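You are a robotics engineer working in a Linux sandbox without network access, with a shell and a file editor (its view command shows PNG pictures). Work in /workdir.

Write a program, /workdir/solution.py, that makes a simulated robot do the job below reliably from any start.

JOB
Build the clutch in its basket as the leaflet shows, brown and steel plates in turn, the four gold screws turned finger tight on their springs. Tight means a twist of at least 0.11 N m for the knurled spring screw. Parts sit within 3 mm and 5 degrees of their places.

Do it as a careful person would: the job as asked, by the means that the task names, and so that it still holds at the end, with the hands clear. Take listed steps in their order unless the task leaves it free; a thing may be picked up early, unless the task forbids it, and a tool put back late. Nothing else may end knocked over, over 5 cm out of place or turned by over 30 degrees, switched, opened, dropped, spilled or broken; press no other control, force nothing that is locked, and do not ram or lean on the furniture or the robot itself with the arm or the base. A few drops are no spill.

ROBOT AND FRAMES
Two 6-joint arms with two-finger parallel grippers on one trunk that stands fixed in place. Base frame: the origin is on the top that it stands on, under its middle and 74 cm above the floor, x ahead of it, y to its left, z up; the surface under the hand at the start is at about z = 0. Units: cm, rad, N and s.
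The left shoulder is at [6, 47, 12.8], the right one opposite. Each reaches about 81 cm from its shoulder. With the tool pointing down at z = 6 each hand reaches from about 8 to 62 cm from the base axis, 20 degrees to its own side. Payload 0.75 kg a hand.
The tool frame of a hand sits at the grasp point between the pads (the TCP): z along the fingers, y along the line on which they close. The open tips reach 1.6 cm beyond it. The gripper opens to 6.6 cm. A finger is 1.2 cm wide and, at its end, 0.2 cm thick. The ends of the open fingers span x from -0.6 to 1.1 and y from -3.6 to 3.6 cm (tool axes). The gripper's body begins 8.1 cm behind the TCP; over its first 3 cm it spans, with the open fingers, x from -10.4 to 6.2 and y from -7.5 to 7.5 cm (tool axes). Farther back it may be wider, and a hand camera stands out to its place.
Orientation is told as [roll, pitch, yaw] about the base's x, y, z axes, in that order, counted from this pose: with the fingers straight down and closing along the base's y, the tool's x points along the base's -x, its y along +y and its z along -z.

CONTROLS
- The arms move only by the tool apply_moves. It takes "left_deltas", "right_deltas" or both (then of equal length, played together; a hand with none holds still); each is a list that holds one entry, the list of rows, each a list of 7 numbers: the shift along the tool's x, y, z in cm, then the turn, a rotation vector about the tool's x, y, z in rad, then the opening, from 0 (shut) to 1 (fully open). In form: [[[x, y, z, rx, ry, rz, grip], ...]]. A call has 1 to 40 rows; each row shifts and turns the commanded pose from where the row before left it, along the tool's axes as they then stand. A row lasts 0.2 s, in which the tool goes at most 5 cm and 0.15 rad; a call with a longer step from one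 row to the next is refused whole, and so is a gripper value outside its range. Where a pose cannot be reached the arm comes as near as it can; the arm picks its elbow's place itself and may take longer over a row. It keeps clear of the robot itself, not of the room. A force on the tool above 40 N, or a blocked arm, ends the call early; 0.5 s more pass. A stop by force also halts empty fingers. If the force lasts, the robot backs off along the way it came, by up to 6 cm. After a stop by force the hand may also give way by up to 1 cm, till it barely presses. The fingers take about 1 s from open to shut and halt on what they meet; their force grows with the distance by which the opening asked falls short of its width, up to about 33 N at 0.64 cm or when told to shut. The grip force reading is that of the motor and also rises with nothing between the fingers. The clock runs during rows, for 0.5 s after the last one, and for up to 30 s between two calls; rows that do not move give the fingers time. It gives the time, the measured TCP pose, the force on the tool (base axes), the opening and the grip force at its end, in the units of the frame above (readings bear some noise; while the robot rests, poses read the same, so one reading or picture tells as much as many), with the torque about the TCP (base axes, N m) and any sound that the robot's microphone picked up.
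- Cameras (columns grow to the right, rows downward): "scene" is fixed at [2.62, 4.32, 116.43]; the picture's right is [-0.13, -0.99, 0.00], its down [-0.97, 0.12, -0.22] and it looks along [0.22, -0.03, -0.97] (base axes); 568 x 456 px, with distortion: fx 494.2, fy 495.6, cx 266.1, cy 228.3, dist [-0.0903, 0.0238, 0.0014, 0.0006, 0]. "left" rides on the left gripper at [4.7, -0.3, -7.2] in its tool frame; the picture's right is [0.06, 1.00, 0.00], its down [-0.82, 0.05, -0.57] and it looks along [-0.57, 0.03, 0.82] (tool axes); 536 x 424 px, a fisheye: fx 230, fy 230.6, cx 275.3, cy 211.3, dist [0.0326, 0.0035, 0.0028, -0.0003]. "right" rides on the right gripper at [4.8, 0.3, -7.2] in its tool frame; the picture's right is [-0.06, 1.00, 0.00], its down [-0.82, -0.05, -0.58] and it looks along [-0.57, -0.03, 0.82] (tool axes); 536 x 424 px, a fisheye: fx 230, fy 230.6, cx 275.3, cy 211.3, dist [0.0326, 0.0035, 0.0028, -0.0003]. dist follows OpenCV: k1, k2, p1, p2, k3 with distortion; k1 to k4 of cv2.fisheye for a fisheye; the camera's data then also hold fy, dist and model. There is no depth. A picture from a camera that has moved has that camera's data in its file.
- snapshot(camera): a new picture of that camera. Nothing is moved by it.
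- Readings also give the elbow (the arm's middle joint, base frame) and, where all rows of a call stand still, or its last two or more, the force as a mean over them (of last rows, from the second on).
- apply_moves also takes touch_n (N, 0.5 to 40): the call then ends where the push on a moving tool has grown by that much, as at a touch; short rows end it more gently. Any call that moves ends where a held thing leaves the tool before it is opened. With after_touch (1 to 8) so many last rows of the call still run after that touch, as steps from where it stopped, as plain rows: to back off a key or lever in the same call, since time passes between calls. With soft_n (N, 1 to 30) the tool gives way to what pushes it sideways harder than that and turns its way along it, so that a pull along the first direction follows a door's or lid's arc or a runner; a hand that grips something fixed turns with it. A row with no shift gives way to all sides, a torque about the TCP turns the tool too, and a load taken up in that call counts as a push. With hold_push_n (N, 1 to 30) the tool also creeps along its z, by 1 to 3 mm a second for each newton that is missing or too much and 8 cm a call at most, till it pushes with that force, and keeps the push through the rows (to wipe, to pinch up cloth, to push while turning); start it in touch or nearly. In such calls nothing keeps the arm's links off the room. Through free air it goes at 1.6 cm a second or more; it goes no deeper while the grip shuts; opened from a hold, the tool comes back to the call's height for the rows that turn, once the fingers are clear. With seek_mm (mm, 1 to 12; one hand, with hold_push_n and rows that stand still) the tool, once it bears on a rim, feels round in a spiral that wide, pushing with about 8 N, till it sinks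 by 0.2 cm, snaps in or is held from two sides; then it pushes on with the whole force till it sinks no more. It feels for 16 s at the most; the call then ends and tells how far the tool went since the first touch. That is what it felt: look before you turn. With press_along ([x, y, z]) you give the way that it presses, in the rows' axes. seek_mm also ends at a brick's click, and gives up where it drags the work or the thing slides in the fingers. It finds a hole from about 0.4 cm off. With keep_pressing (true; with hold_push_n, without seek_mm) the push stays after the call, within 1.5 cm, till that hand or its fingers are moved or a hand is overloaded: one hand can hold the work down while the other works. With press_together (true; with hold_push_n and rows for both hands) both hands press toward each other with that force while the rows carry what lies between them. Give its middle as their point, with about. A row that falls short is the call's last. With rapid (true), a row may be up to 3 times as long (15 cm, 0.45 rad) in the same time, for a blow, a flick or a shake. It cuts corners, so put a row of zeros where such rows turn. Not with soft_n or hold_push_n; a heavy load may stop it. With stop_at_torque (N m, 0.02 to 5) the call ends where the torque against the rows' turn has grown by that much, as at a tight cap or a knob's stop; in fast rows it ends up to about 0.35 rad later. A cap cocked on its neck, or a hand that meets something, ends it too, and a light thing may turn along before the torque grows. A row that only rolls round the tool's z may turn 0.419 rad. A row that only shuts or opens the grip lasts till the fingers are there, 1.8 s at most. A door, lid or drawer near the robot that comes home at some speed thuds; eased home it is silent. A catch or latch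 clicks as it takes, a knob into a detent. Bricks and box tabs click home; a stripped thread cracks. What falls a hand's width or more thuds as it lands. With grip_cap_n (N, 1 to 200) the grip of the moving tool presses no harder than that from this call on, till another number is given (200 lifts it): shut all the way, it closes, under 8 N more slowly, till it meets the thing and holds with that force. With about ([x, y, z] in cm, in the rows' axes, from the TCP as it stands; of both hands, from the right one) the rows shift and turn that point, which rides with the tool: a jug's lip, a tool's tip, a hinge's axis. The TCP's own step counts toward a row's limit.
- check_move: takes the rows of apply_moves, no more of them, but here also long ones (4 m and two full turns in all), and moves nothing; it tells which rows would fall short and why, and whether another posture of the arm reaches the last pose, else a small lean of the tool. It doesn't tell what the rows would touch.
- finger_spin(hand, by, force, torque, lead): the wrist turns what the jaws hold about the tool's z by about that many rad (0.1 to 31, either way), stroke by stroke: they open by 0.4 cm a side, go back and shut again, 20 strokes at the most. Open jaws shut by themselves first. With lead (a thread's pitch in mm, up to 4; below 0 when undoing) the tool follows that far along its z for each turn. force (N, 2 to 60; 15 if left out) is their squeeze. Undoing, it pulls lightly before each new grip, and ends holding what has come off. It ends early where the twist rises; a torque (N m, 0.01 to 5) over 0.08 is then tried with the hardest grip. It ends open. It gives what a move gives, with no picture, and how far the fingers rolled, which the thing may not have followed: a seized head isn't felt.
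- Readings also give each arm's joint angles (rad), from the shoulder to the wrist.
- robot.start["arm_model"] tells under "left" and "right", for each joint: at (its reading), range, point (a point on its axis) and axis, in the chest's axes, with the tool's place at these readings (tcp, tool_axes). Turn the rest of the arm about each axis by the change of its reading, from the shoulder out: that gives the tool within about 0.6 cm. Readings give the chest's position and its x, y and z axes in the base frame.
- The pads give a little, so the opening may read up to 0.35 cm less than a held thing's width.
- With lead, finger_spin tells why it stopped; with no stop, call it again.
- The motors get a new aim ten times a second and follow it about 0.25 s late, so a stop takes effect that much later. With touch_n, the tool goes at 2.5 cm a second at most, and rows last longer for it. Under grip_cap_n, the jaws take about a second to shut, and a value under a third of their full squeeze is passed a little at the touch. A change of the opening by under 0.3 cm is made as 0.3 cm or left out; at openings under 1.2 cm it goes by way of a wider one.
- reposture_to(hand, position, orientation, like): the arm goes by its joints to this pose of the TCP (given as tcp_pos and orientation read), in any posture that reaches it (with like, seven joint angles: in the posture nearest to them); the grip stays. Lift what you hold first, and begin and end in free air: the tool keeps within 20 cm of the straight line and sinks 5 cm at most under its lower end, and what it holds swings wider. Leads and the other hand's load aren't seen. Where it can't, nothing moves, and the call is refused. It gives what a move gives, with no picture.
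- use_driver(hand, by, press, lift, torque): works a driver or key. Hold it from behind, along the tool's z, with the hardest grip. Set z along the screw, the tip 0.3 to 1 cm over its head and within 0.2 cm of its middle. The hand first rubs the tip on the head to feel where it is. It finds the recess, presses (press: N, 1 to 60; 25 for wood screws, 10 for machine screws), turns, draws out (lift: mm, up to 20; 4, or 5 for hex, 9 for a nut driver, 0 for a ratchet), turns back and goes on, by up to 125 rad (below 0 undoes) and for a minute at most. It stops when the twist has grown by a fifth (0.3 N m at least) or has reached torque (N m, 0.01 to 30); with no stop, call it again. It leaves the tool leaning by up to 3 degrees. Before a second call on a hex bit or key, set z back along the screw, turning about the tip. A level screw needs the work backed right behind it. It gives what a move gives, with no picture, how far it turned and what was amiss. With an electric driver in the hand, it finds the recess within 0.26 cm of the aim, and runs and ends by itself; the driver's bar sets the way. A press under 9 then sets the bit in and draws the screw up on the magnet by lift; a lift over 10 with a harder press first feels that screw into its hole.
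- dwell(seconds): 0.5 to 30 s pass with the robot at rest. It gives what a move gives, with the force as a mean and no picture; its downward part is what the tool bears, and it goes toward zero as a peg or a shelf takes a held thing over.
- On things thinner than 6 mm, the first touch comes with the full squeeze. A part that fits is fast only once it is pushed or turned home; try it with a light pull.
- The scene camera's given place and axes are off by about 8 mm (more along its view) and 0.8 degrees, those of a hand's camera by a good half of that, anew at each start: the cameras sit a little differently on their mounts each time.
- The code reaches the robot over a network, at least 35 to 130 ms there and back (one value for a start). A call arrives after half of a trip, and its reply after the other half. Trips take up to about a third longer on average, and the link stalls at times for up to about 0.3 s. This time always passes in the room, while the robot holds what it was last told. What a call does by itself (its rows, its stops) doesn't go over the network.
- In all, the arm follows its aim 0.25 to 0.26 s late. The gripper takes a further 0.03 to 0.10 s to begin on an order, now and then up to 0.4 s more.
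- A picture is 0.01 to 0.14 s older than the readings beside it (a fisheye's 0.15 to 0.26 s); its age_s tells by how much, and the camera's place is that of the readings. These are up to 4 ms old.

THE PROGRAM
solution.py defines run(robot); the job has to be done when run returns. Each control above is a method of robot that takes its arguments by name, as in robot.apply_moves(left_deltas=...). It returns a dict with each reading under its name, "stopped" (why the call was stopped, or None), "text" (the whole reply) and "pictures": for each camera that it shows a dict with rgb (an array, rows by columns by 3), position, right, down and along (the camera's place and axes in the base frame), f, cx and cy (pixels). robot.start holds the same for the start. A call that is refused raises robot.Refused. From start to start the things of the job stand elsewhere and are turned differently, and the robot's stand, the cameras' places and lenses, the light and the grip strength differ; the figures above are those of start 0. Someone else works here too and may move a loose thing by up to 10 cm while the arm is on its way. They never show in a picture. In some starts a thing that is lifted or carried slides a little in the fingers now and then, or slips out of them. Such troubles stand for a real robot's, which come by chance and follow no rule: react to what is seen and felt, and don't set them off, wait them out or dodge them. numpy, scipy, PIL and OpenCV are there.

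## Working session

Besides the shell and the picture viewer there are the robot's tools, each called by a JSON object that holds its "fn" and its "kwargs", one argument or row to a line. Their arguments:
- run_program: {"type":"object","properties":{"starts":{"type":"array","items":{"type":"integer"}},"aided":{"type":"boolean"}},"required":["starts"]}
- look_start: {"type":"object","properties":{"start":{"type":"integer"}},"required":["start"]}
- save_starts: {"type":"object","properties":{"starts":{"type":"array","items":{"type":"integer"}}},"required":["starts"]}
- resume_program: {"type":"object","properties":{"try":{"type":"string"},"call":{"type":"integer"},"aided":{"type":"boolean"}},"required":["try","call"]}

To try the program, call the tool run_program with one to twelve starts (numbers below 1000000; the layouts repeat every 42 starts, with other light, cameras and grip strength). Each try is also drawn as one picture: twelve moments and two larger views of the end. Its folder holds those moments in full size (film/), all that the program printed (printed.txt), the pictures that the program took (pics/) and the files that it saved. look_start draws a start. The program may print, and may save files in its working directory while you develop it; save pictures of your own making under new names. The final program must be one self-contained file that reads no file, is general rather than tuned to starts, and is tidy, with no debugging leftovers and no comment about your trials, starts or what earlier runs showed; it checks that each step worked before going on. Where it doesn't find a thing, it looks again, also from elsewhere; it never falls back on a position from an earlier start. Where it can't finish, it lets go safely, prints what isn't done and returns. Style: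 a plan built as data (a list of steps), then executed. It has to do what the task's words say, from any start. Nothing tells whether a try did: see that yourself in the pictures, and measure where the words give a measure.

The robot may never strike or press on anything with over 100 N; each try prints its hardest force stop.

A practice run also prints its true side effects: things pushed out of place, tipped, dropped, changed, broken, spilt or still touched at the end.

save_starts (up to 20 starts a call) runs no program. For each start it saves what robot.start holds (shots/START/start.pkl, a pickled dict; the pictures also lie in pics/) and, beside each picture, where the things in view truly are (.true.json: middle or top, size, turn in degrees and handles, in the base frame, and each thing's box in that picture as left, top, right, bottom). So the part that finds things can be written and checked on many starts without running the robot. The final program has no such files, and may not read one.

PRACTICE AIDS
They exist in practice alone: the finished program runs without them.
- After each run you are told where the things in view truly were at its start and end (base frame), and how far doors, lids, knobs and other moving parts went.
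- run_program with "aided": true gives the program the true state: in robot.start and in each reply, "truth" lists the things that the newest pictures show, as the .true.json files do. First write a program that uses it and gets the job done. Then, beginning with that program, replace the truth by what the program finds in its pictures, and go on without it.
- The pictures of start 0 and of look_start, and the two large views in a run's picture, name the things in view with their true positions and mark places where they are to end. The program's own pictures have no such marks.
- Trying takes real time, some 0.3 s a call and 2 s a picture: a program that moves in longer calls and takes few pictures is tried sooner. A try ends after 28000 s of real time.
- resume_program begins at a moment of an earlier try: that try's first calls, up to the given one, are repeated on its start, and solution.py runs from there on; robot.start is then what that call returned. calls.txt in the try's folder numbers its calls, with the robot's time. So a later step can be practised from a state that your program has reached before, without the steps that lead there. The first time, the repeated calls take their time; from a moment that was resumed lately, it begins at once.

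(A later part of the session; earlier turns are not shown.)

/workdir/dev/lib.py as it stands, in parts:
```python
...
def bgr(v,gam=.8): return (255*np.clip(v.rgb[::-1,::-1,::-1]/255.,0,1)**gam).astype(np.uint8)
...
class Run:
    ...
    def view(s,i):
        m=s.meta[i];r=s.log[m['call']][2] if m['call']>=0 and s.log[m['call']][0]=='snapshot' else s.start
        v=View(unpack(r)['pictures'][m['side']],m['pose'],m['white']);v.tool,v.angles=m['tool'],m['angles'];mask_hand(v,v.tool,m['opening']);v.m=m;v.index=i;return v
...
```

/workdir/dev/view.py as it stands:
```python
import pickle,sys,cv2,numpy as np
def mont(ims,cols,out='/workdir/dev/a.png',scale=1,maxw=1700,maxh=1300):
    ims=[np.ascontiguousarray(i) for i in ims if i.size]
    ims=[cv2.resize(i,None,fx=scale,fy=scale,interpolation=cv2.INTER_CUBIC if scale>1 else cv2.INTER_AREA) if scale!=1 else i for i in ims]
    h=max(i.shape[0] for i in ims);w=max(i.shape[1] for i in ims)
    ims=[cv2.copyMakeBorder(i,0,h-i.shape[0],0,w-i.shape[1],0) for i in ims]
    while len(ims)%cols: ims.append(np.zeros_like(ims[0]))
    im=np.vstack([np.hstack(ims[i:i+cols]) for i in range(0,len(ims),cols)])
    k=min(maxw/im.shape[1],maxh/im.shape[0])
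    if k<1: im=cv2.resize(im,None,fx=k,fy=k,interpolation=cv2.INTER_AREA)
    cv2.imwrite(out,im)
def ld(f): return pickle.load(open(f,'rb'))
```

```bash
cd /workdir; cat dev/build.py dev/xbase.py dev/xexp.py dev/xl.py dev/lib.py; ls dev
```

```text
import sys,glob
parts=[open(f).read().strip('\n') for f in sorted(glob.glob('/workdir/src/*.py'))]
args=sys.argv[1:]
if args!=['final']:
    parts+=[open(f'/workdir/dev/{a}.py').read() for a in args]+[open('/workdir/dev/rec.py').read()]
open('/workdir/solution.py','w').write('\n\n\n'.join(parts)+'\n')
compile(open('/workdir/solution.py').read(),'solution','exec')
import pickle
VIEWS={}
def keep(name,v): VIEWS[name]=v; return v
def dump():
    pickle.dump({k:dict(v.__dict__,rgb=v.rgb.astype(np.float16),clear=v.clear>0,layers={}) for k,v in VIEWS.items()},open('views.pkl','wb'))
def truth_to_world(robot,clutch):
    br=[t['centre'] for t in robot.start['truth'] if 'brown' in t['name']]
    return clutch@shift(-min(t[0] for t in br)-4.5,19-min(t[1] for t in br),0)
class _P(pickle.Pickler):
    def persistent_id(s,o):
        if type(o).__name__ in('Recorder','Replay','Fake'): return ('robot',)
        if isinstance(o,type) and globals().get(o.__name__) is o and o.__module__==Arm.__module__: return ('g',o.__name__)
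        if isinstance(o,Shape):
            for k,v in globals().items():
                if v is o: return ('g',k)
def save_state(name,obj):
    with open(name,'wb') as f: _P(f).dump(obj)
def load_state(name,robot):
    class U(pickle.Unpickler):
        def persistent_load(s,p): return robot if p[0]=='robot' else globals()[p[1]]
    return U(open(name,'rb')).load()
KIND={'brown':BROWN,'steel':STEEL,'press':PRESSURE_PLATE,'clutc':LIFTER,'green':SPRING,'knurl':SCREW}
HEIGHT={BROWN:.3,STEEL:.2,PRESSURE_PLATE:2.6,LIFTER:3.4,SPRING:2.4,SCREW:.25}
def truths(kind,T=None): return [t for t in (T or REC.truth) if KIND.get(t['name'][:5]) is kind]
def tpose(t,W):
    k=KIND[t['name'][:5]];c=np.array(t['centre'],float)
    R=rot(np.radians(t['yaw'])*Z)@rot(np.radians(t['tilt'])*X)
    return W@frame(R,c)@shift(0,0,-HEIGHT[k]/2)
def six(d): return f"{d[:3]*10} mm {np.degrees(d[3:])} deg"
# ---- dev logging hooks
import os,traceback,copy
LOG=open('log.txt','w',buffering=1);META=[];CUR={}
def log(*a): print(f'[{len(REC.log)+CUR.get("off",0)} v{len(META)-1}]',*a,file=LOG)
def hook(cls,name,after=None,before=None):
    f=getattr(cls,name)
    def g(s,*a,**k):
        pre=before(s,*a,**k) if before else None
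        r=f(s,*a,**k)
        if after: after(s,r,pre,*a,**k)
        return r
    setattr(cls,name,g)
def s6(d): return '('+' '.join(f'{x:.1f}' for x in d[:3]*10)+' mm|'+' '.join(f'{x:.1f}' for x in np.degrees(d[3:]))+')'
def TW():
    B=CUR['B'];c=B.world.clutch.pose;c=c@yawed(wrapped(heading(c),np.pi/2)-heading(c))
    if 'O' not in CUR:
        import json;s=int(os.getcwd().split('start')[-1].split('/')[0].split('_')[0])%42;T={}
        for cam in['scene','left','right']:
            for t in json.load(open(f'/workdir/shots/{s}/pics/000_{cam}.true.json'))['things']: T[t['name'],tuple(t['centre'])]=t
        br=[t['centre'] for t in T.values() if 'brown' in t['name']];CUR['O']=shift(-min(t[0] for t in br)-4.5,19-min(t[1] for t in br),0)
    return c@CUR['O']
def vs_truth(part,pose):
    T=truths(part) if REC.truth else []
    if not T: return ''
    m=HEIGHT[part]/2*Z;W=TW();t=min(T,key=lambda t:np.linalg.norm(carry(W,t['centre'])-carry(pose,m)))
    return f"truth err {np.round((carry(pose,m)-carry(W,t['centre']))*10,1)} tilt {t['tilt']}/{np.degrees(lean(pose)):.0f} yaw {t['yaw']:.0f}"
def _view(s,v,pre,pic):
    B=CUR.get('B')
    META.append(dict(call=len(REC.log)-1,side=s.side,pose=v.pose,tool=v.tool,angles=v.angles,white=s.white,opening=s.opening,held=s.held,load=s.load and s.load.shape.name,truth=REC.truth,
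        things=B and [(getattr(t.shape,'name',type(t.shape).__name__),t.pose.copy(),t in B.world.built) for t in B.world.things]));v.index=len(META)-1
hook(Arm,'view_from',_view)
FITS=[]
_fe=fit_edges
def fit_edges(*a,**k):
    f=_fe(*a,**k);FITS.append(f);del FITS[:-40];return f
_rf=refit
RF=[]
def refit(view,thing,*a):
    f=_rf(view,thing,*a);RF.append(f);META[view.index].setdefault('fits',[]).append((thing.shape.name,thing.pose,f.pose,f.support));return f
_lo=locate
def locate(views,part,guess,others,finely=True):
    r=_lo(views,part,guess,others,finely)
    if finely: log('locate',part.name,np.round(carry(r[0],part.core),1),'score %.2f'%r[1],vs_truth(part,r[0]));META[-1]['located']=(part.name,r[0])
    return r
def clr(*a,**k): RF.clear()
def sups(): return (' '.join(f'{f.support:.2f}' for f in RF) if len(RF)<9 else f'[{len(RF)}] max {max(f.support for f in RF):.2f}')+f' n{RF[0].count}'
hook(Lookout,'note_parts',lambda s,r,p,*a:log('loose',[(t.shape.name[:6],*np.round(t.core,1).tolist()) for t in s.world.loose],'fixtures',[type(t.shape).__name__ for t in s.world.fixtures[3:]]))
hook(Handler,'spot',lambda s,r,p,arm,t,d:log('spot',s6(difference(p,t.pose)),sups(),vs_truth(t.shape,t.pose)),lambda s,arm,t,d:(clr(),t.pose)[1])
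hook(Handler,'grasp',lambda s,r,p,t,k:log('grasp',k.arm.side,'w',k.arm.opening,'of',round(k.grip.width,2),'miss',s6(difference(t.pose@k.pose,k.arm.tool))))
hook(Handler,'check_hold',lambda s,r,p,arm,v:log('hold',s6(difference(inverse(p)@frame(at=PAD),inverse(arm.held)@frame(at=PAD))),'w',arm.opening,sups(),vs_truth(arm.load.shape,arm.tool@arm.held)),lambda s,arm,v:(clr(),arm.held)[1])
hook(Handler,'pick',None,lambda s,t,k:log('PICK',t.shape.name,k.arm.side,np.round(t.core,1),'slope %.2f'%slope(t.pose@k.pose),'upper',k.grip.upper,'table',k.grip.on_table,'open',round(k.opening,1)))
hook(Handler,'hand_over',None,lambda s,g,p,k:log('HAND OVER at',np.round(p[:3,3]),'axis',np.round(p[:3,2],1)))
hook(Handler,'put_down',None,lambda s,a,p:log('PUT DOWN at',np.round(p[:3,3],1),'lean %.2f'%lean(p)))
def _sc(s,r,p,v,*m):
    META[v.index]['clutch']=r;CUR['c']=r;a=[a for a in s.arms if a.load]
    log(' clutch',s6(difference(s.world.clutch.pose,r)),'%.2f n%d'%(FITS[-1].support,FITS[-1].count),*(['part at',s6(difference(r@CUR['step'].at(0)@CUR['turn'],a[0].tool@a[0].held))] if a else []))
hook(Fitter,'sight_clutch',_sc)
hook(Fitter,'insert',None,lambda s,a,st,turn:(CUR.update(turn=turn),log('INSERT',a.side,'slope %.2f'%slope(st.at(0)@turn@inverse(a.held)))))
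hook(Fitter,'lower',lambda s,r,*a:log('lowered',r))
hook(Fitter,'settled',lambda s,r,p,v,st,turn:log('settled',r is not None and s6(difference(st.at(st.seat[2])@turn,r)),sups(),r is not None and vs_truth(st.part,s.world.clutch.pose@r)),clr)
hook(Arm,'press',lambda s,r,p,*a,**k:log('press',s6(difference(p,s.tool)),REC.log[-2][2]['stopped'] and REC.log[-2][2]['stopped'][28:70]),lambda s,*a,**k:s.tool)
def _yaw(arm):
    S=[t for t in truths(SCREW) if t['centre'][2]>8] if REC.truth else []
    return min(S,key=lambda t:np.linalg.norm(carry(TW(),t['centre'])-carry(arm.tool,TIP)))['yaw'] if S else 0
hook(Tightener,'stroke',lambda s,r,p,arm,pose,*a,**k:log('stroke made %d res %d tw %.2f'%(np.degrees(r[0]),r[1],r[2]),'turned',int((p-_yaw(arm)+40)%360-40),'gf',max(l[2][arm.side+'_gripper_force'] for l in REC.log[-4:]),'off',np.round((carry(arm.tool,TIP)-carry(pose,TIP))*10,1),arm.reply.get('sound') or ''),lambda s,arm,*a,**k:_yaw(arm))
hook(Arm,'anchor',lambda s,r,p:p[0] or (s.anchored and np.abs(carry(s.tool,TIP)-p[1]).max()<.15) or log('anchor',s.side,s.anchored,'moved',np.round((carry(s.tool,TIP)-p[1])*10,1)),lambda s:(s.anchored,carry(s.tool,TIP)))
def _mv(s,r,p,pose,within=.3,tries=3,*a,**k):
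    if tries>1: MOVES.append((within,tries,len(REC.log)-p,r))
MOVES=[]
hook(Arm,'move',_mv,lambda *a,**k:len(REC.log))
hook(Planner,'route',lambda s,r,p,*a:log('route',round(r[0],1),r[1] and r[1].__name__))
def _co(s,step):
    CUR['step']=step;n=len(REC.log)+CUR.get('off',0);log('=====',step.name,'t',REC.t,'cpu',round(_time.process_time()))
    save_state(f'state{PLAN.index(step):02d}_{n}.pkl',s)
hook(Builder,'carry_out',None,_co)
_T=Trouble.__init__
def _ti(s,m): _T(s,m);log('TROUBLE',m,'in',[f.name for f in traceback.extract_stack()[-6:-1]],sups() if RF else '')
Trouble.__init__=_ti
_bi=Builder.__init__
def _b(s,*a): _bi(s,*a);CUR['B']=s
Builder.__init__=_b
_run0=run
def run(robot):
    try:
        if RESUME:
            f,last=RESUME;f=__import__('glob').glob(f'/workdir/runs/{f}*')[0];B=CUR['B']=load_state(f,robot);k=int(f.split('state')[1][:2]);CUR['off']=int(f.split('_')[-1][:-4])
            for a in B.arms: a.note(robot.start)
            try:
                for step in PLAN[k:last]: B.carry_out(step)
            except Trouble as t: print('STOP',t)
            B.clear_hands()
        else: _run0(robot)
    finally:
        pickle.dump(META,open('meta.pkl','wb'));log('END t',REC.t,'moves',len(MOVES),'calls/move %.2f'%np.mean([m[2] for m in MOVES]),'missed',sum(not m[3] for m in MOVES));print('t',REC.t,'MB',__import__('resource').getrusage(0).ru_maxrss//1024)
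RESUME=None
import glob,pickle,sys,json,time
sys.path.insert(0,'/workdir/dev')
from view import mont,ld
for _f in sorted(glob.glob('/workdir/src/*.py')): exec(compile(open(_f).read(),_f,'exec'),globals())
np.set_printoptions(precision=3,suppress=True,linewidth=160)
def read_tool(r,h): return frame(Rotation.from_euler('xyz',r[h+'_orientation']).as_matrix()@np.diag([-1.,1,-1]),r[h+'_tcp_pos'])
def read_cam(p): return frame(squared_up(np.array([p['right'],p['down'],p['along']]).T),p['position'])
def overlay(v,pts,sc=3,pad=12,gam=.8,cols=((0,255,0),(255,0,255),(0,255,255),(255,255,0))):
    im=cv2.resize((255*np.clip(v.rgb[:,:,::-1]/255.,0,1)**gam).astype(np.uint8),None,fx=sc,fy=sc,interpolation=cv2.INTER_CUBIC)
    if not isinstance(pts,list): pts=[pts]
    al=[]
    for k,P in enumerate(pts):
        if not len(P): continue
        uv=v.project(P);al.append(uv)
        for p in (uv+.5)*sc-.5: cv2.circle(im,tuple(np.round(p).astype(int)),1,cols[k%len(cols)],-1)
    if pad is None or not al: return im[::-1,::-1]
    uv=np.vstack(al);a=np.maximum((uv.min(0)-pad)*sc,0).astype(int);b=((uv.max(0)+pad)*sc).astype(int)
    return im[a[1]:b[1],a[0]:b[0]][::-1,::-1]
def unpack(r):
    if isinstance(r,str): return r
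    r=dict(r)
    if r.get('pictures'): r['pictures']={k:{**p,'rgb':cv2.imdecode(p['rgb'],-1)} for k,p in r['pictures'].items()}
    return r
class EndOfReplay(BaseException): pass
class Replay:
    class Refused(Exception): pass
    def __init__(s,d,stop=None):
        d=sorted(glob.glob(f'/workdir/runs/{d}*'))[0] if '/' not in d else d
        st,s.log=ld(d+'/rec.pkl'); s.start=unpack(st); s.i=0; s.stop=stop; s.truth=s.start.get('truth'); s.t=0; s.dir=d
    def __getattr__(s,name):
        def call(**kw):
            if s.i>=len(s.log) or s.i==s.stop: raise EndOfReplay()
            n,k,r=s.log[s.i]
            if n!=name or (k.keys()!=kw.keys()) or k.get('camera')!=kw.get('camera'): raise EndOfReplay(f'diverged at {s.i}: {n} vs {name}')
            s.i+=1
            if isinstance(r,str): raise s.Refused(r)
            s.t=r.get('t',s.t)
            if r.get('truth'): s.truth=r['truth']
            return unpack(r)
        return call
def bgr(v,gam=.8): return (255*np.clip(v.rgb[::-1,::-1,::-1]/255.,0,1)**gam).astype(np.uint8)
def load_views(d):
    out={}
    for k,x in ld(sorted(glob.glob(f'/workdir/runs/{d}*'))[0]+'/views.pkl').items():
        v=View.__new__(View);v.__dict__.update(x);v.layers={};v.rgb=v.rgb.astype(np.float32);v.clear=v.field=v.clear.astype(np.float32);v.opening=0;out[k]=v
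    return out
def ortho(v,x0,x1,y0,y1,z,res=.05,gam=.8):
    g=np.stack(np.meshgrid(np.arange(x1,x0,-res),np.arange(y1,y0,-res),[z],indexing='ij'),-1)[:,:,0]
    im=v.sample(v.rgb,v.project(g),cv2.INTER_CUBIC);return (255*np.clip(im[:,:,::-1]/255.,0,1)**gam).astype(np.uint8)
exec(open('/workdir/dev/xbase.py').read());exec(open('/workdir/dev/xexp.py').read())
NAMED={p.name:p for p in PARTS};NAMED.update(Clutch=CLUTCH,Rest=REST,Rack=RACK,Leaflet=LEAFLET)
class Run:
    def __init__(s,d):
        s.dir=sorted(glob.glob(f'/workdir/runs/{d}*'))[0];s.meta=ld(s.dir+'/meta.pkl');s.start,s.log=ld(s.dir+'/rec.pkl')
        from truth import things
        s.s=int(s.dir.split('start')[1].split('_')[0])%42;br=[t['centre'] for t in things(s.s) if 'brown' in t['name']]
        c=[p for n,p,_ in s.meta[-1]['things'] if n=='Clutch'][0];s.clutch=c;c=c@yawed(wrapped(heading(c),np.pi/2)-heading(c));s.W=c@shift(-min(t[0] for t in br)-4.5,19-min(t[1] for t in br),0)
    def view(s,i):
        m=s.meta[i];r=s.log[m['call']][2] if m['call']>=0 and s.log[m['call']][0]=='snapshot' else s.start
        v=View(unpack(r)['pictures'][m['side']],m['pose'],m['white']);v.tool,v.angles=m['tool'],m['angles'];mask_hand(v,v.tool,m['opening']);v.m=m;v.index=i;return v
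    def things(s,i,built=None): return [Thing(NAMED[n],p) for n,p,b in s.meta[i]['things'] if n in NAMED and built in(None,b)]
    def truth(s,i,part,near):
        T=truths(part,s.meta[i]['truth']);t=min(T,key=lambda t:np.linalg.norm(carry(s.W,t['centre'])-near));return carry(s.W,t['centre']),t
def pts(v,part,pose,others=()): return np.vstack([carry(pose,e.points) for e,_ in outline_of(part,others)(v,pose)])
def crop(v,centre,P,half=45,sc=4,gam=.7,mask=False):
    im=overlay(v,P,sc,None,gam)[::-1,::-1]
    if mask: im=im.copy();im[...,2][cv2.resize(v.clear,None,fx=sc,fy=sc)<.5]+=40
    c=(v.project(centre)*sc).astype(int);h=half*sc
    im=cv2.copyMakeBorder(np.ascontiguousarray(im),h,h,h,h,0);return im[c[1]:c[1]+2*h,c[0]:c[0]+2*h][::-1,::-1]
a.png
a1.png
a2.png
b.png
ba0.py
base.py
build.py
calib1.pkl
calib1.py
calib2.pkl
calib2.py
calib3.py
cam.py
cams0.pkl
colours.pkl
colours.py
dims.py
dims2.py
dims3.py
e1.py
e2.py
e3.py
e4.py
fing.py
fing2.py
fing3.py
fing4.py
fric.py
g2.pkl
geo.py
geo2.py
kin.py
lagres.pkl
lib.py
mem.log
mem.sh
mkstate.py
mont.py
rec.py
src_027
src_old
steps.pkl
steps.py
sub.py
t.py
t10.py
t11.py
t12.py
t13.py
t14.py
t15.py
t16.py
t17.py
t18.py
t2.py
t3.py
t4.py
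t5.py
t6.py
t7.py
t8.py
t9.py
tplan.py
truth.py
truth.txt
view.py
x1.py
x12.py
x2.py
x3.py
x4.py
x5.py
x6.py
x7.py
x8.py
xbase.py
xexp.py
xl.py
xr.py
xs.py
```

```bash
cd /workdir; ls runs/030_start11 | head -50; cat runs/030_start11/printed.txt | head -80; wc runs/030_start11/log.txt
```

```text
calls.txt
film
film.png
log.txt
meta.pkl
pics
printed.txt
rec.pkl
solution.py
state00_126.pkl
state01_164.pkl
state02_233.pkl
first steel plate: the right arm was stopped: stopped in row 8 (right hand): the held thing left the tool; the commanded pose is now the measured one
second brown plate: the left arm was stopped: stopped in row 20 (left hand): the held thing left the tool; the commanded pose is now the measured one
second brown plate: the brown plate has not gone home
second brown plate: no brown plate is to be seen
second brown plate: no brown plate is to be seen
second brown plate: no brown plate is to be seen
second brown plate: no brown plate is to be seen
second brown plate: no brown plate is to be seen
second brown plate: no brown plate is to be seen
second brown plate: no brown plate is to be seen
Stopped: gave up on second brown plate. Not done: second brown plate, second steel plate, third brown plate, lifter, pressure plate, spring 1, spring 2, spring 3, spring 4, screw 1, tightening screw 1, screw 2, tightening screw 2, screw 3, tightening screw 3, screw 4, tightening screw 4.
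t 1283.9 MB 551
calls 877 pics 268 cpu 59
  126  2609 14771 runs/030_start11/log.txt
```

```bash
cd /workdir; for d in runs/02[0-9]* runs/030*; do echo "$d: $(grep -c . $d/printed.txt) lines; $(grep -E 'left the tool|slipped' $d/printed.txt | sed -E 's/the (left|right) arm was stopped: stopped in//; s/: the held thing.*//' | tr '\n' ';')"; done; cat runs/030_start11/log.txt | cut -c1-260 | head -130
```

```text
runs/020_start0: 26 lines; 
runs/021_start0: 15 lines; 
runs/022_start0: 13 lines; 
runs/023_start0: 21 lines; tightening screw 1: the left hand was stopped while turning: stopped in row 16 (left hand);tightening screw 1: the left hand was stopped while turning: stopped in row 14 (left hand);tightening screw 1: the left hand was stopped while turning: stopped in row 6 (left hand);tightening screw 1: the left hand was stopped while turning: stopped in row 9 (left hand);tightening screw 2: the left hand was stopped while turning: stopped in row 14 (left hand);tightening screw 2: the left hand was stopped while turning: stopped in row 7 (left hand);tightening screw 3: the right hand was stopped while turning: stopped in row 6 (right hand);
runs/024_start0: 5 lines; 
runs/024_start1: 5 lines; 
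runs/024_start7: 5 lines; 
runs/025_start0: 15 lines; first brown plate:  row 15 (left hand);second steel plate:  row 9 (right hand);tightening screw 1:  row 10 (left hand);
runs/025_start33: 5 lines; third brown plate:  row 5 (left hand);tightening screw 2:  row 8 (right hand);
runs/025_start7: 13 lines; second brown plate:  row 11 (left hand);tightening screw 1:  row 10 (left hand);tightening screw 1:  row 3 (left hand);tightening screw 1:  row 3 (left hand);tightening screw 1:  row 3 (left hand);tightening screw 1:  row 5 (left hand);
runs/026_start7: 19 lines; flange0 TROUBLE  row 3 (left hand);flange TROUBLE  row 4 (left hand);
runs/027_start10: 3 lines; 
runs/027_start19: 6 lines; 
runs/027_start29: 4 lines; tightening screw 2:  row 13 (right hand);
runs/027_start30: 9 lines; tightening screw 1:  row 13 (left hand);tightening screw 1:  row 9 (left hand);tightening screw 3:  row 7 (right hand);
runs/027_start35: 9 lines; tightening screw 1:  row 13 (left hand);tightening screw 3:  row 9 (right hand);tightening screw 4:  row 13 (right hand);tightening screw 4:  row 13 (right hand);tightening screw 4:  row 7 (right hand);
runs/027_start6: 8 lines; tightening screw 3:  row 8 (right hand);
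runs/028_start35: 46 lines; 
runs/029_start35: 337 lines; 
runs/030_start11: 13 lines; first steel plate:  row 8 (right hand);second brown plate:  row 20 (left hand);
runs/030_start13: 7 lines; 
runs/030_start16: 2 lines; 
runs/030_start18: 3 lines; 
runs/030_start3: 2 lines; 
runs/030_start8: 8 lines; first brown plate:  row 7 (left hand);first brown plate:  row 10 (left hand);pressure plate:  row 9 (left hand);tightening screw 3:  row 12 (right hand);
[1 v1] anchor left True moved [-0.7  0.1  2.1]
[9 v3] anchor right True moved [-1.6  0.8 -0.1]
[18 v6] anchor right True moved [ 0.1  0.2 -1.8]
[69 v23] anchor left True moved [-1.6  0.4 -0.9]
[94 v32] anchor left True moved [ 0.3 -1.  -2.1]
[126 v43] loose [('pressu', 42.4, 38.5, 0.6), ('brown ', 44.2, 19.9, 1.4), ('brown ', 28.2, 19.7, 1.4), ('brown ', 28.0, 35.7, 1.4), ('steel ', 21.0, -15.4, 0.8), ('steel ', 27.4, -34.0, 1.3), ('spring', 53.0, -13.9, 1.4), ('spring', 37.6, -36.3, 1.3), ('sprin
[126 v43] ===== first brown plate t 181.5 cpu 19
[132 v45] locate brown plate [28.2 19.6  1.5] score 0.89 truth err [ 0.1 -0.2 -0.1] tilt 0/0 yaw -90
[132 v45] route 0.9 direct
[132 v45] PICK brown plate left [28.2 19.6  1.5] slope 0.00 upper True table False open 3.6
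[136 v46] spot (0.7 -0.2 -0.3 mm|0.0 0.6 -0.1) 0.87 n130 truth err [ 0.8 -0.4 -0.4] tilt 0/0 yaw -90
[143 v46] grasp left w 1.87 of 1.97 miss (-1.4 -0.7 -1.9 mm|-0.5 0.1 -0.3)
[145 v47] hold (0.4 -0.0 0.9 mm|0.5 1.2 -0.7) w 1.87 [9] max 0.74 n96 truth err [0.3 0.  0.8] tilt 1/1 yaw -91
[145 v47] INSERT left slope 0.02
[147 v48] hold (-0.4 0.5 -0.5 mm|-0.2 -1.0 -0.4) w 1.87 [9] max 0.82 n96 truth err [ 0.2 -0.8 -0.4] tilt 0/1 yaw -179
[147 v48]  clutch (-0.2 -0.1 -0.3 mm|0.0 0.0 -0.0) 0.87 n271 part at (-0.4 0.4 115.4 mm|0.0 0.6 0.3)
[151 v49] hold (0.1 0.1 0.6 mm|-0.3 0.0 0.0) w 1.87 [9] max 0.77 n96 truth err [ 0.2 -0.3  0.2] tilt 1/1 yaw -180
[151 v49]  clutch (-0.0 -0.3 -0.2 mm|0.1 0.1 -0.0) 0.93 n227 part at (-0.1 -0.9 73.9 mm|-0.4 0.4 -0.3)
[156 v50] hold (0.1 -0.1 0.3 mm|0.0 0.6 0.1) w 1.87 [9] max 0.85 n96 truth err [ 0.1 -0.5  0.3] tilt 0/0 yaw -180
[156 v50]  clutch (0.1 -0.4 -0.1 mm|0.0 -0.0 -0.0) 0.92 n225 part at (0.1 0.1 72.9 mm|-0.3 -0.1 0.1)
[158 v51] hold (-0.1 0.1 -0.6 mm|0.1 -0.8 -0.1) w 1.87 [9] max 0.80 n96 truth err [-0.3 -0.5 -0.1] tilt 1/1 yaw -180
[158 v51]  clutch (-0.0 -0.3 -0.1 mm|0.0 -0.1 -0.1) 0.91 n223 part at (0.2 -0.2 66.5 mm|-0.4 1.1 -0.3)
[158 v51] lowered True
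[164 v52]  clutch (0.1 -0.2 -0.0 mm|0.0 -0.1 -0.0) 0.92 n357
[164 v52] settled (0.2 0.0 -0.6 mm|0.1 -0.0 0.1) 0.89 0.88 0.59 0.45 0.45 0.38 0.42 n112 truth err [ 0.  -0.2 -0.1] tilt 0/0 yaw -180
[164 v52] ===== first steel plate t 249.9 cpu 22
[166 v52] anchor right True moved [-2.  -0.7 -0.3]
[171 v54] locate steel plate [ 27.5 -33.9   1.4] score 0.92 truth err [-0.2  0.4 -0.4] tilt 0/0 yaw -90
[171 v54] route 1.9 direct
[171 v54] PICK steel plate right [ 27.5 -33.9   1.4] slope 0.00 upper True table False open 2.8
[175 v55] spot (0.5 -0.1 -0.5 mm|-0.2 -0.5 -0.2) 0.91 n108 truth err [ 0.1  0.8 -0.8] tilt 0/1 yaw -90
[180 v55] grasp right w 1.04 of 1.17 miss (-0.3 0.0 0.6 mm|-1.0 0.6 -0.4)
[181 v55] TROUBLE the right arm was stopped: stopped in row 8 (right hand): the held thing left the tool; the commanded pose is now the measured one in ['rise', 'g', 'move', 'follow', 'play'] 0.91 n108
[187 v55] anchor left True moved [-2.   0.1 -1. ]
[199 v59] loose [('pressu', 42.4, 38.5, 0.6), ('brown ', 44.2, 19.9, 1.4), ('brown ', 28.0, 35.7, 1.4), ('steel ', 21.0, -15.4, 0.8), ('spring', 53.0, -13.9, 1.4), ('spring', 37.6, -36.3, 1.3), ('spring', 42.7, -25.2, 1.3), ('spring', 40.9, -31.4, 1.3), ('scre
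[205 v61] locate steel plate [ 27.3 -33.7   1.4] score 0.91 truth err [ 0.3  0.5 -0.4] tilt 0/0 yaw -88
[205 v61] route 2.5 direct
[205 v61] PICK steel plate right [ 27.3 -33.7   1.4] slope 0.00 upper True table False open 2.8
[209 v62] spot (0.2 0.6 -0.4 mm|0.4 -0.5 -0.1) 0.89 n109 truth err [ 0.5  1.1 -0.8] tilt 0/0 yaw -88
[215 v62] grasp right w 1.04 of 1.17 miss (-0.1 -1.1 0.7 mm|-0.9 0.8 0.2)
[217 v63] hold (-0.2 0.2 0.3 mm|-0.5 1.0 0.7) w 1.04 [9] max 0.85 n68 truth err [ 0.1  0.5 -0.2] tilt 0/1 yaw -87
[217 v63] INSERT right slope 0.04
[219 v64] hold (-1.1 -0.5 -0.1 mm|1.8 -1.7 2.6) w 1.04 [9] max 0.90 n67 truth err [-0.8  0.5 -1.2] tilt 3/3 yaw -88
[219 v64]  clutch (-0.4 0.6 -0.6 mm|0.1 -0.0 0.0) 0.91 n274 part at (-2.4 0.2 109.4 mm|-1.9 2.1 2.5)
[222 v65] hold (-0.2 0.1 -0.2 mm|-0.1 0.5 0.2) w 1.04 [9] max 0.82 n67 truth err [ 0.1  0.7 -1.3] tilt 1/1 yaw -90
[222 v65]  clutch (-0.3 0.4 -0.8 mm|0.1 -0.1 -0.0) 0.93 n178 part at (0.6 -0.6 73.5 mm|0.5 0.0 0.3)
[226 v66] hold (-0.2 0.0 -0.0 mm|0.1 0.0 0.2) w 1.04 [9] max 0.85 n67 truth err [ 0.2  0.6 -1.9] tilt 1/1 yaw -90
[226 v66]  clutch (-0.3 0.5 -0.7 mm|0.2 -0.1 -0.1) 0.94 n179 part at (-0.4 0.3 72.9 mm|0.8 0.3 0.2)
[227 v67] hold (0.4 -0.2 0.1 mm|0.3 -1.2 -0.4) w 1.04 [9] max 0.87 n67 truth err [ 0.   0.7 -2. ] tilt 1/1 yaw -90
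[227 v67]  clutch (-0.3 0.5 -0.8 mm|0.2 -0.1 -0.0) 0.96 n179 part at (-0.5 0.4 72.8 mm|-0.3 0.6 -0.2)
[227 v67] lowered True
[233 v68]  clutch (-0.1 0.5 -0.4 mm|-0.0 -0.1 0.1) 0.93 n353
[233 v68] settled (0.0 0.8 -2.3 mm|-0.1 0.1 -0.1) 0.80 0.81 0.68 0.60 0.53 0.55 n92 truth err [ 1.   0.8 -1.3] tilt 0/0 yaw -90
[233 v68] ===== second brown plate t 365.3 cpu 31
[239 v70] locate brown plate [44.2 19.8  1.5] score 0.91 truth err [ 0.2 -0.3 -0.3] tilt 0/0 yaw -90
[239 v70] route 0.9 direct
[239 v70] PICK brown plate left [44.2 19.8  1.5] slope 0.01 upper True table False open 3.6
[243 v71] spot (0.0 0.0 0.0 mm|0.0 0.1 -0.1) 0.85 n130 truth err [ 0.3 -0.3 -0.3] tilt 0/0 yaw -90
[251 v71] grasp left w 1.87 of 1.97 miss (1.1 -0.0 0.0 mm|-0.2 0.7 -0.1)
[253 v72] hold (0.0 -0.3 -0.1 mm|-0.1 0.3 0.9) w 1.87 [9] max 0.74 n94 truth err [ 0.8  0.5 -0.5] tilt 0/0 yaw -89
[253 v72] INSERT left slope 0.02
[254 v72] TROUBLE the left arm was stopped: stopped in row 20 (left hand): the held thing left the tool; the commanded pose is now the measured one in ['g', 'insert', 'travel', 'follow', 'play'] [9] max 0.74 n94
[255 v72] anchor right True moved [-1.6 -1.  -0.9]
[272 v76] loose [('pressu', 42.4, 38.5, 0.6), ('brown ', 28.0, 35.7, 1.4), ('steel ', 21.0, -15.4, 0.8), ('spring', 53.0, -13.9, 1.4), ('spring', 37.6, -36.3, 1.3), ('spring', 42.7, -25.2, 1.3), ('spring', 40.9, -31.4, 1.3), ('screw', 25.7, -17.5, 2.4), ('scre
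[278 v78] locate brown plate [28.  35.6  1.5] score 0.89 truth err [0.3 0.1 0.2] tilt 0/0 yaw -90
[278 v78] route 1.6 direct
[278 v78] PICK brown plate left [28.  35.6  1.5] slope 0.01 upper True table False open 3.6
[282 v79] spot (0.4 -0.6 -0.1 mm|0.1 0.3 -0.1) 0.81 n130 truth err [ 0.8 -0.5  0.1] tilt 0/1 yaw -90
[288 v79] grasp left w 1.87 of 1.97 miss (-1.1 -0.2 0.5 mm|-0.7 0.7 0.4)
[290 v80] hold (-0.0 -0.1 -0.7 mm|0.4 2.4 -0.8) w 1.87 [9] max 0.74 n95 truth err [ 0.6 -0.2  0.2] tilt 0/2 yaw -91
[290 v80] INSERT left slope 0.05
[292 v81] hold (1.0 -0.0 0.5 mm|-0.5 -2.5 0.2) w 1.87 [9] max 0.83 n96 truth err [ 1.2 -1.   0.5] tilt 1/1 yaw -180
[292 v81]  clutch (0.2 -0.1 -0.1 mm|-0.0 0.0 -0.1) 0.89 n256 part at (2.9 0.0 120.1 mm|-0.1 1.5 0.4)
[299 v82] hold (-0.6 -0.1 1.0 mm|-0.1 -4.3 0.2) w 1.87 [9] max 0.63 n95 truth err [ 0.3  0.4 -7.6] tilt 7/4 yaw 180
[299 v82]  clutch (-0.1 -0.4 -0.3 mm|0.0 -0.0 -0.1) 0.85 n204 part at (-1.9 0.4 73.2 mm|-1.5 4.2 0.5)
[301 v83] hold (0.4 -0.1 1.9 mm|2.7 3.4 0.0) w 1.87 [9] max 0.64 n96 truth err [ 0.9 -0.4 -3.2] tilt 9/4 yaw -180
[301 v83]  clutch (0.1 -0.4 -0.1 mm|0.1 -0.1 -0.1) 0.90 n190 part at (-0.1 -0.1 78.5 mm|2.2 -3.5 0.7)
[303 v84] hold (0.0 -0.2 -0.8 mm|1.8 1.2 -0.6) w 1.87 [9] max 0.64 n94 truth err [ 1.4 -0.5 -4.6] tilt 8/2 yaw 179
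[303 v84]  clutch (0.0 -0.4 -0.3 mm|0.0 -0.0 -0.1) 0.88 n187 part at (0.1 0.4 74.2 mm|1.9 -1.4 -0.3)
[305 v85] hold (-0.4 -0.1 -0.5 mm|-0.5 -3.6 0.8) w 1.87 [9] max 0.60 n94 truth err [ 1.1  0.6 -6.6] tilt 7/4 yaw 180
[305 v85]  clutch (-0.1 0.1 -0.1 mm|0.1 0.0 -0.1) 0.87 n195 part at (-0.7 0.1 73.0 mm|-0.5 3.6 0.4)
[307 v86] hold (0.3 -0.2 -0.8 mm|1.1 -2.8 0.8) w 1.87 [162] max 0.64 n95 truth err [ 1.7 -0.2 -7.4] tilt 9/3 yaw 180
[307 v86]  clutch (0.1 -0.1 0.1 mm|0.1 -0.1 -0.2) 0.88 n184 part at (-0.0 -0.3 73.0 mm|0.9 2.7 0.9)
[314 v87] hold (-0.2 0.3 0.2 mm|2.9 6.2 -2.0) w 1.87 [9] max 0.62 n92 truth err [ 0.9 -1.  -5.5] tilt 10/7 yaw 179
[314 v87]  clutch (0.1 -0.1 -0.2 mm|0.1 -0.0 -0.2) 0.89 n176 part at (1.0 -0.1 76.2 mm|2.9 -6.0 -1.3)
[317 v88] hold (0.1 0.2 0.9 mm|0.6 0.9 -0.3) w 1.84 [9] max 0.61 n89 truth err [ 1.6 -0.4 -6.7] tilt 9/1 yaw 180
[317 v88]  clutch (0.3 -0.2 -0.1 mm|0.1 -0.0 -0.1) 0.88 n181 part at (0.1 -0.7 73.0 mm|0.8 -0.6 -0.2)
[317 v88] lowered True
[323 v89]  clutch (-0.2 0.0 -0.3 mm|0.0 0.0 -0.1) 0.89 n343
[323 v89] settled (-0.4 -0.1 12.2 mm|-3.2 3.8 -0.6) 0.48 0.53 0.55 0.56 0.56 n126 truth err [ 1.   0.3 -9.3] tilt 19/5 yaw 180
[328 v91]  clutch (0.4 0.7 -0.0 mm|0.1 -0.0 -0.1) 0.78 n389
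[328 v91] settled (0.0 0.2 -0.2 mm|-3.0 0.2 0.8) 0.55 0.53 0.56 0.58 0.51 n126 truth err [ 0.3 -0.   5.3] tilt 0/3 yaw -180
[328 v91]  clutch (-0.9 -0.1 -0.1 mm|-0.0 0.2 0.0) 0.87 n428
[328 v91] settled (0.1 0.7 2.2 mm|-6.2 0.5 -0.6) 0.71 0.61 0.63 0.63 0.56 n139 truth err [ 0.8 -0.1  7.7] tilt 0/6 yaw -180
[328 v91] TROUBLE the brown plate has not gone home in ['run', 'g', 'carry_out', 'advance', 'confirm'] 0.71 0.61 0.63 0.63 0.56 n139
[336 v93] locate brown plate [32.9  0.7  5.5] score 0.48 truth err [-0.2  0.2  6.6] tilt 0/10 yaw -180
[348 v97] locate brown plate [33.2  0.4  6. ] score 0.48 truth err [ 2.6 -2.5 12. ] tilt 0/2 yaw -180
[360 v101] loose [('pressu', 42.4, 38.5, 0.6), ('steel ', 21.0, -15.4, 0.8), ('spring', 53.0, -13.9, 1.4), ('spring', 37.6, -36.3, 1.3), ('spring', 42.7, -25.2, 1.3), ('spring', 40.9, -31.4, 1.3), ('screw', 25.7, -17.5, 2.4), ('screw', 19.4, -23.3, 1.1), ('scr
[399 v114] anchor left True moved [-1.6  0.7 -1. ]
[431 v125] loose [('pressu', 42.4, 38.5, 0.6), ('steel ', 21.0, -15.4, 0.8), ('spring', 53.0, -13.9, 1.4), ('spring', 37.6, -36.3, 1.3), ('spring', 42.7, -25.2, 1.3), ('spring', 40.9, -31.4, 1.3), ('screw', 25.7, -17.5, 2.4), ('screw', 19.4, -23.3, 1.1), ('scr
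[431 v125] TROUBLE no brown plate is to be seen in ['run', 'g', 'carry_out', 'advance', 'fetch'] 0.71 0.61 0.63 0.63 0.56 n139
[432 v125] anchor right True moved [ 1.6 -0.3  1.8]
[505 v149] loose [('pressu', 42.4, 38.5, 0.6), ('steel ', 21.0, -15.4, 0.8), ('spring', 53.0, -13.9, 1.4), ('spring', 37.6, -36.3, 1.3), ('spring', 42.7, -25.2, 1.3), ('spring', 40.9, -31.4, 1.3), ('screw', 25.7, -17.5, 2.4), ('screw', 19.4, -23.3, 1.1), ('scr
[505 v149] TROUBLE no brown plate is to be seen in ['run', 'g', 'carry_out', 'advance', 'fetch'] 0.71 0.61 0.63 0.63 0.56 n139
[506 v149] anchor right True moved [1.8 0.6 1.5]
[547 v162] anchor left True moved [-1.9  0.2 -1.2]
[579 v173] loose [('pressu', 42.4, 38.5, 0.6), ('steel ', 21.0, -15.4, 0.8), ('spring', 53.0, -13.9, 1.4), ('spring', 37.6, -36.3, 1.3), ('spring', 42.7, -25.2, 1.3), ('spring', 40.9, -31.4, 1.3), ('screw', 25.7, -17.5, 2.4), ('screw', 19.4, -23.3, 1.1), ('scr
[579 v173] TROUBLE no brown plate is to be seen in ['run', 'g', 'carry_out', 'advance', 'fetch'] 0.71 0.61 0.63 0.63 0.56 n139
[580 v173] anchor right True moved [1.4 0.2 1.6]
[621 v186] anchor left True moved [-1.6  0.7 -0.8]
[653 v197] loose [('pressu', 42.4, 38.5, 0.6), ('steel ', 21.0, -15.4, 0.8), ('spring', 53.0, -13.9, 1.4), ('spring', 37.6, -36.3, 1.3), ('spring', 42.7, -25.2, 1.3), ('spring', 40.9, -31.4, 1.3), ('screw', 25.7, -17.5, 2.4), ('screw', 19.4, -23.3, 1.1), ('scr
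[653 v197] TROUBLE no brown plate is to be seen in ['run', 'g', 'carry_out', 'advance', 'fetch'] 0.71 0.61 0.63 0.63 0.56 n139
[654 v197] anchor right True moved [ 1.4 -0.   2. ]
[695 v210] anchor left True moved [-1.8  0.5 -0.7]
[727 v221] loose [('pressu', 42.4, 38.5, 0.6), ('steel ', 21.0, -15.4, 0.8), ('spring', 53.0, -13.9, 1.4), ('spring', 37.6, -36.3, 1.3), ('spring', 42.7, -25.2, 1.3), ('spring', 40.9, -31.4, 1.3), ('screw', 25.7, -17.5, 2.4), ('screw', 19.4, -23.3, 1.1), ('scr
[727 v221] TROUBLE no brown plate is to be seen in ['run', 'g', 'carry_out', 'advance', 'fetch'] 0.71 0.61 0.63 0.63 0.56 n139
[728 v221] anchor right True moved [1.3 1.2 1.7]
[769 v234] anchor left True moved [-1.7  0.4 -0.6]
[801 v245] loose [('pressu', 42.4, 38.5, 0.6), ('steel ', 21.0, -15.4, 0.8), ('spring', 53.0, -13.9, 1.4), ('spring', 37.6, -36.3, 1.3), ('spring', 42.7, -25.2, 1.3), ('spring', 40.9, -31.4, 1.3), ('screw', 25.7, -17.5, 2.4), ('screw', 19.4, -23.3, 1.1), ('scr
[801 v245] TROUBLE no brown plate is to be seen in ['run', 'g', 'carry_out', 'advance', 'fetch'] 0.71 0.61 0.63 0.63 0.56 n139
[802 v245] anchor right True moved [1.2 0.7 1.7]
[843 v258] anchor left True moved [-1.7  0.2 -0.9]
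[875 v269] loose [('pressu', 42.4, 38.5, 0.6), ('steel ', 21.0, -15.4, 0.8), ('spring', 53.0, -13.9, 1.4), ('spring', 37.6, -36.3, 1.3), ('spring', 42.7, -25.2, 1.3), ('spring', 40.9, -31.4, 1.3), ('screw', 25.7, -17.5, 2.4), ('screw', 19.4, -23.3, 1.1), ('scr
[875 v269] TROUBLE no brown plate is to be seen in ['run', 'g', 'carry_out', 'advance', 'fetch'] 0.71 0.61 0.63 0.63 0.56 n139
[875 v269] TROUBLE gave up on second brown plate in ['run', 'run', 'run', 'g', 'carry_out'] 0.71 0.61 0.63 0.63 0.56 n139
[877 v269] END t 1283.9 moves 24 calls/move 2.21 missed 1
```

```bash
cd /workdir/dev; cat view.py | head -30; cat > t.py <<'E'
from lib import *
R=Run('030_start11')
ims=[cv2.resize(bgr(R.view(i)),None,fx=1.4,fy=1.4) for i in (73,74,75,76)]
mont(ims,2)
for i in (73,76): print([t for t in R.meta[i]['truth'] if 'brown' in t['name']])
E
python t.py
```

```text
import pickle,sys,cv2,numpy as np
def mont(ims,cols,out='/workdir/dev/a.png',scale=1,maxw=1700,maxh=1300):
    ims=[np.ascontiguousarray(i) for i in ims if i.size]
    ims=[cv2.resize(i,None,fx=scale,fy=scale,interpolation=cv2.INTER_CUBIC if scale>1 else cv2.INTER_AREA) if scale!=1 else i for i in ims]
    h=max(i.shape[0] for i in ims);w=max(i.shape[1] for i in ims)
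    ims=[cv2.copyMakeBorder(i,0,h-i.shape[0],0,w-i.shape[1],0) for i in ims]
    while len(ims)%cols: ims.append(np.zeros_like(ims[0]))
    im=np.vstack([np.hstack(ims[i:i+cols]) for i in range(0,len(ims),cols)])
    k=min(maxw/im.shape[1],maxh/im.shape[0])
    if k<1: im=cv2.resize(im,None,fx=k,fy=k,interpolation=cv2.INTER_AREA)
    cv2.imwrite(out,im)
def ld(f): return pickle.load(open(f,'rb'))
[{'name': 'brown friction plate', 'centre': [33.0, 0.0, 4.8], 'size': [12.6, 12.6, 0.3], 'yaw': -180.0, 'tilt': 0, 'foot_top_z': [4.6, 4.9]}, {'name': 'brown friction plate', 'centre': [28.5, 35.0, 1.5], 'size': [12.6, 12.6, 0.3], 'yaw': -90.0, 'tilt': 0, 'foot_top_z': [1.3, 1.6]}, {'name': 'brown friction plate', 'centre': [39.3, 0.0, 4.7], 'size': [12.6, 12.6, 0.3], 'yaw': -145.0, 'tilt': 48, 'foot_top_z': [-1.7, 11.1]}]
[{'name': 'brown friction plate', 'centre': [33.0, 0.0, 4.8], 'size': [12.6, 12.6, 0.3], 'yaw': -180.0, 'tilt': 0, 'foot_top_z': [4.6, 4.9]}, {'name': 'brown friction plate', 'centre': [28.5, 35.0, 1.5], 'size': [12.6, 12.6, 0.3], 'yaw': -90.0, 'tilt': 0, 'foot_top_z': [1.3, 1.6]}, {'name': 'brown friction plate', 'centre': [39.3, 0.0, 4.7], 'size': [12.6, 12.6, 0.3], 'yaw': -145.0, 'tilt': 48, 'foot_top_z': [-1.7, 11.1]}]
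```

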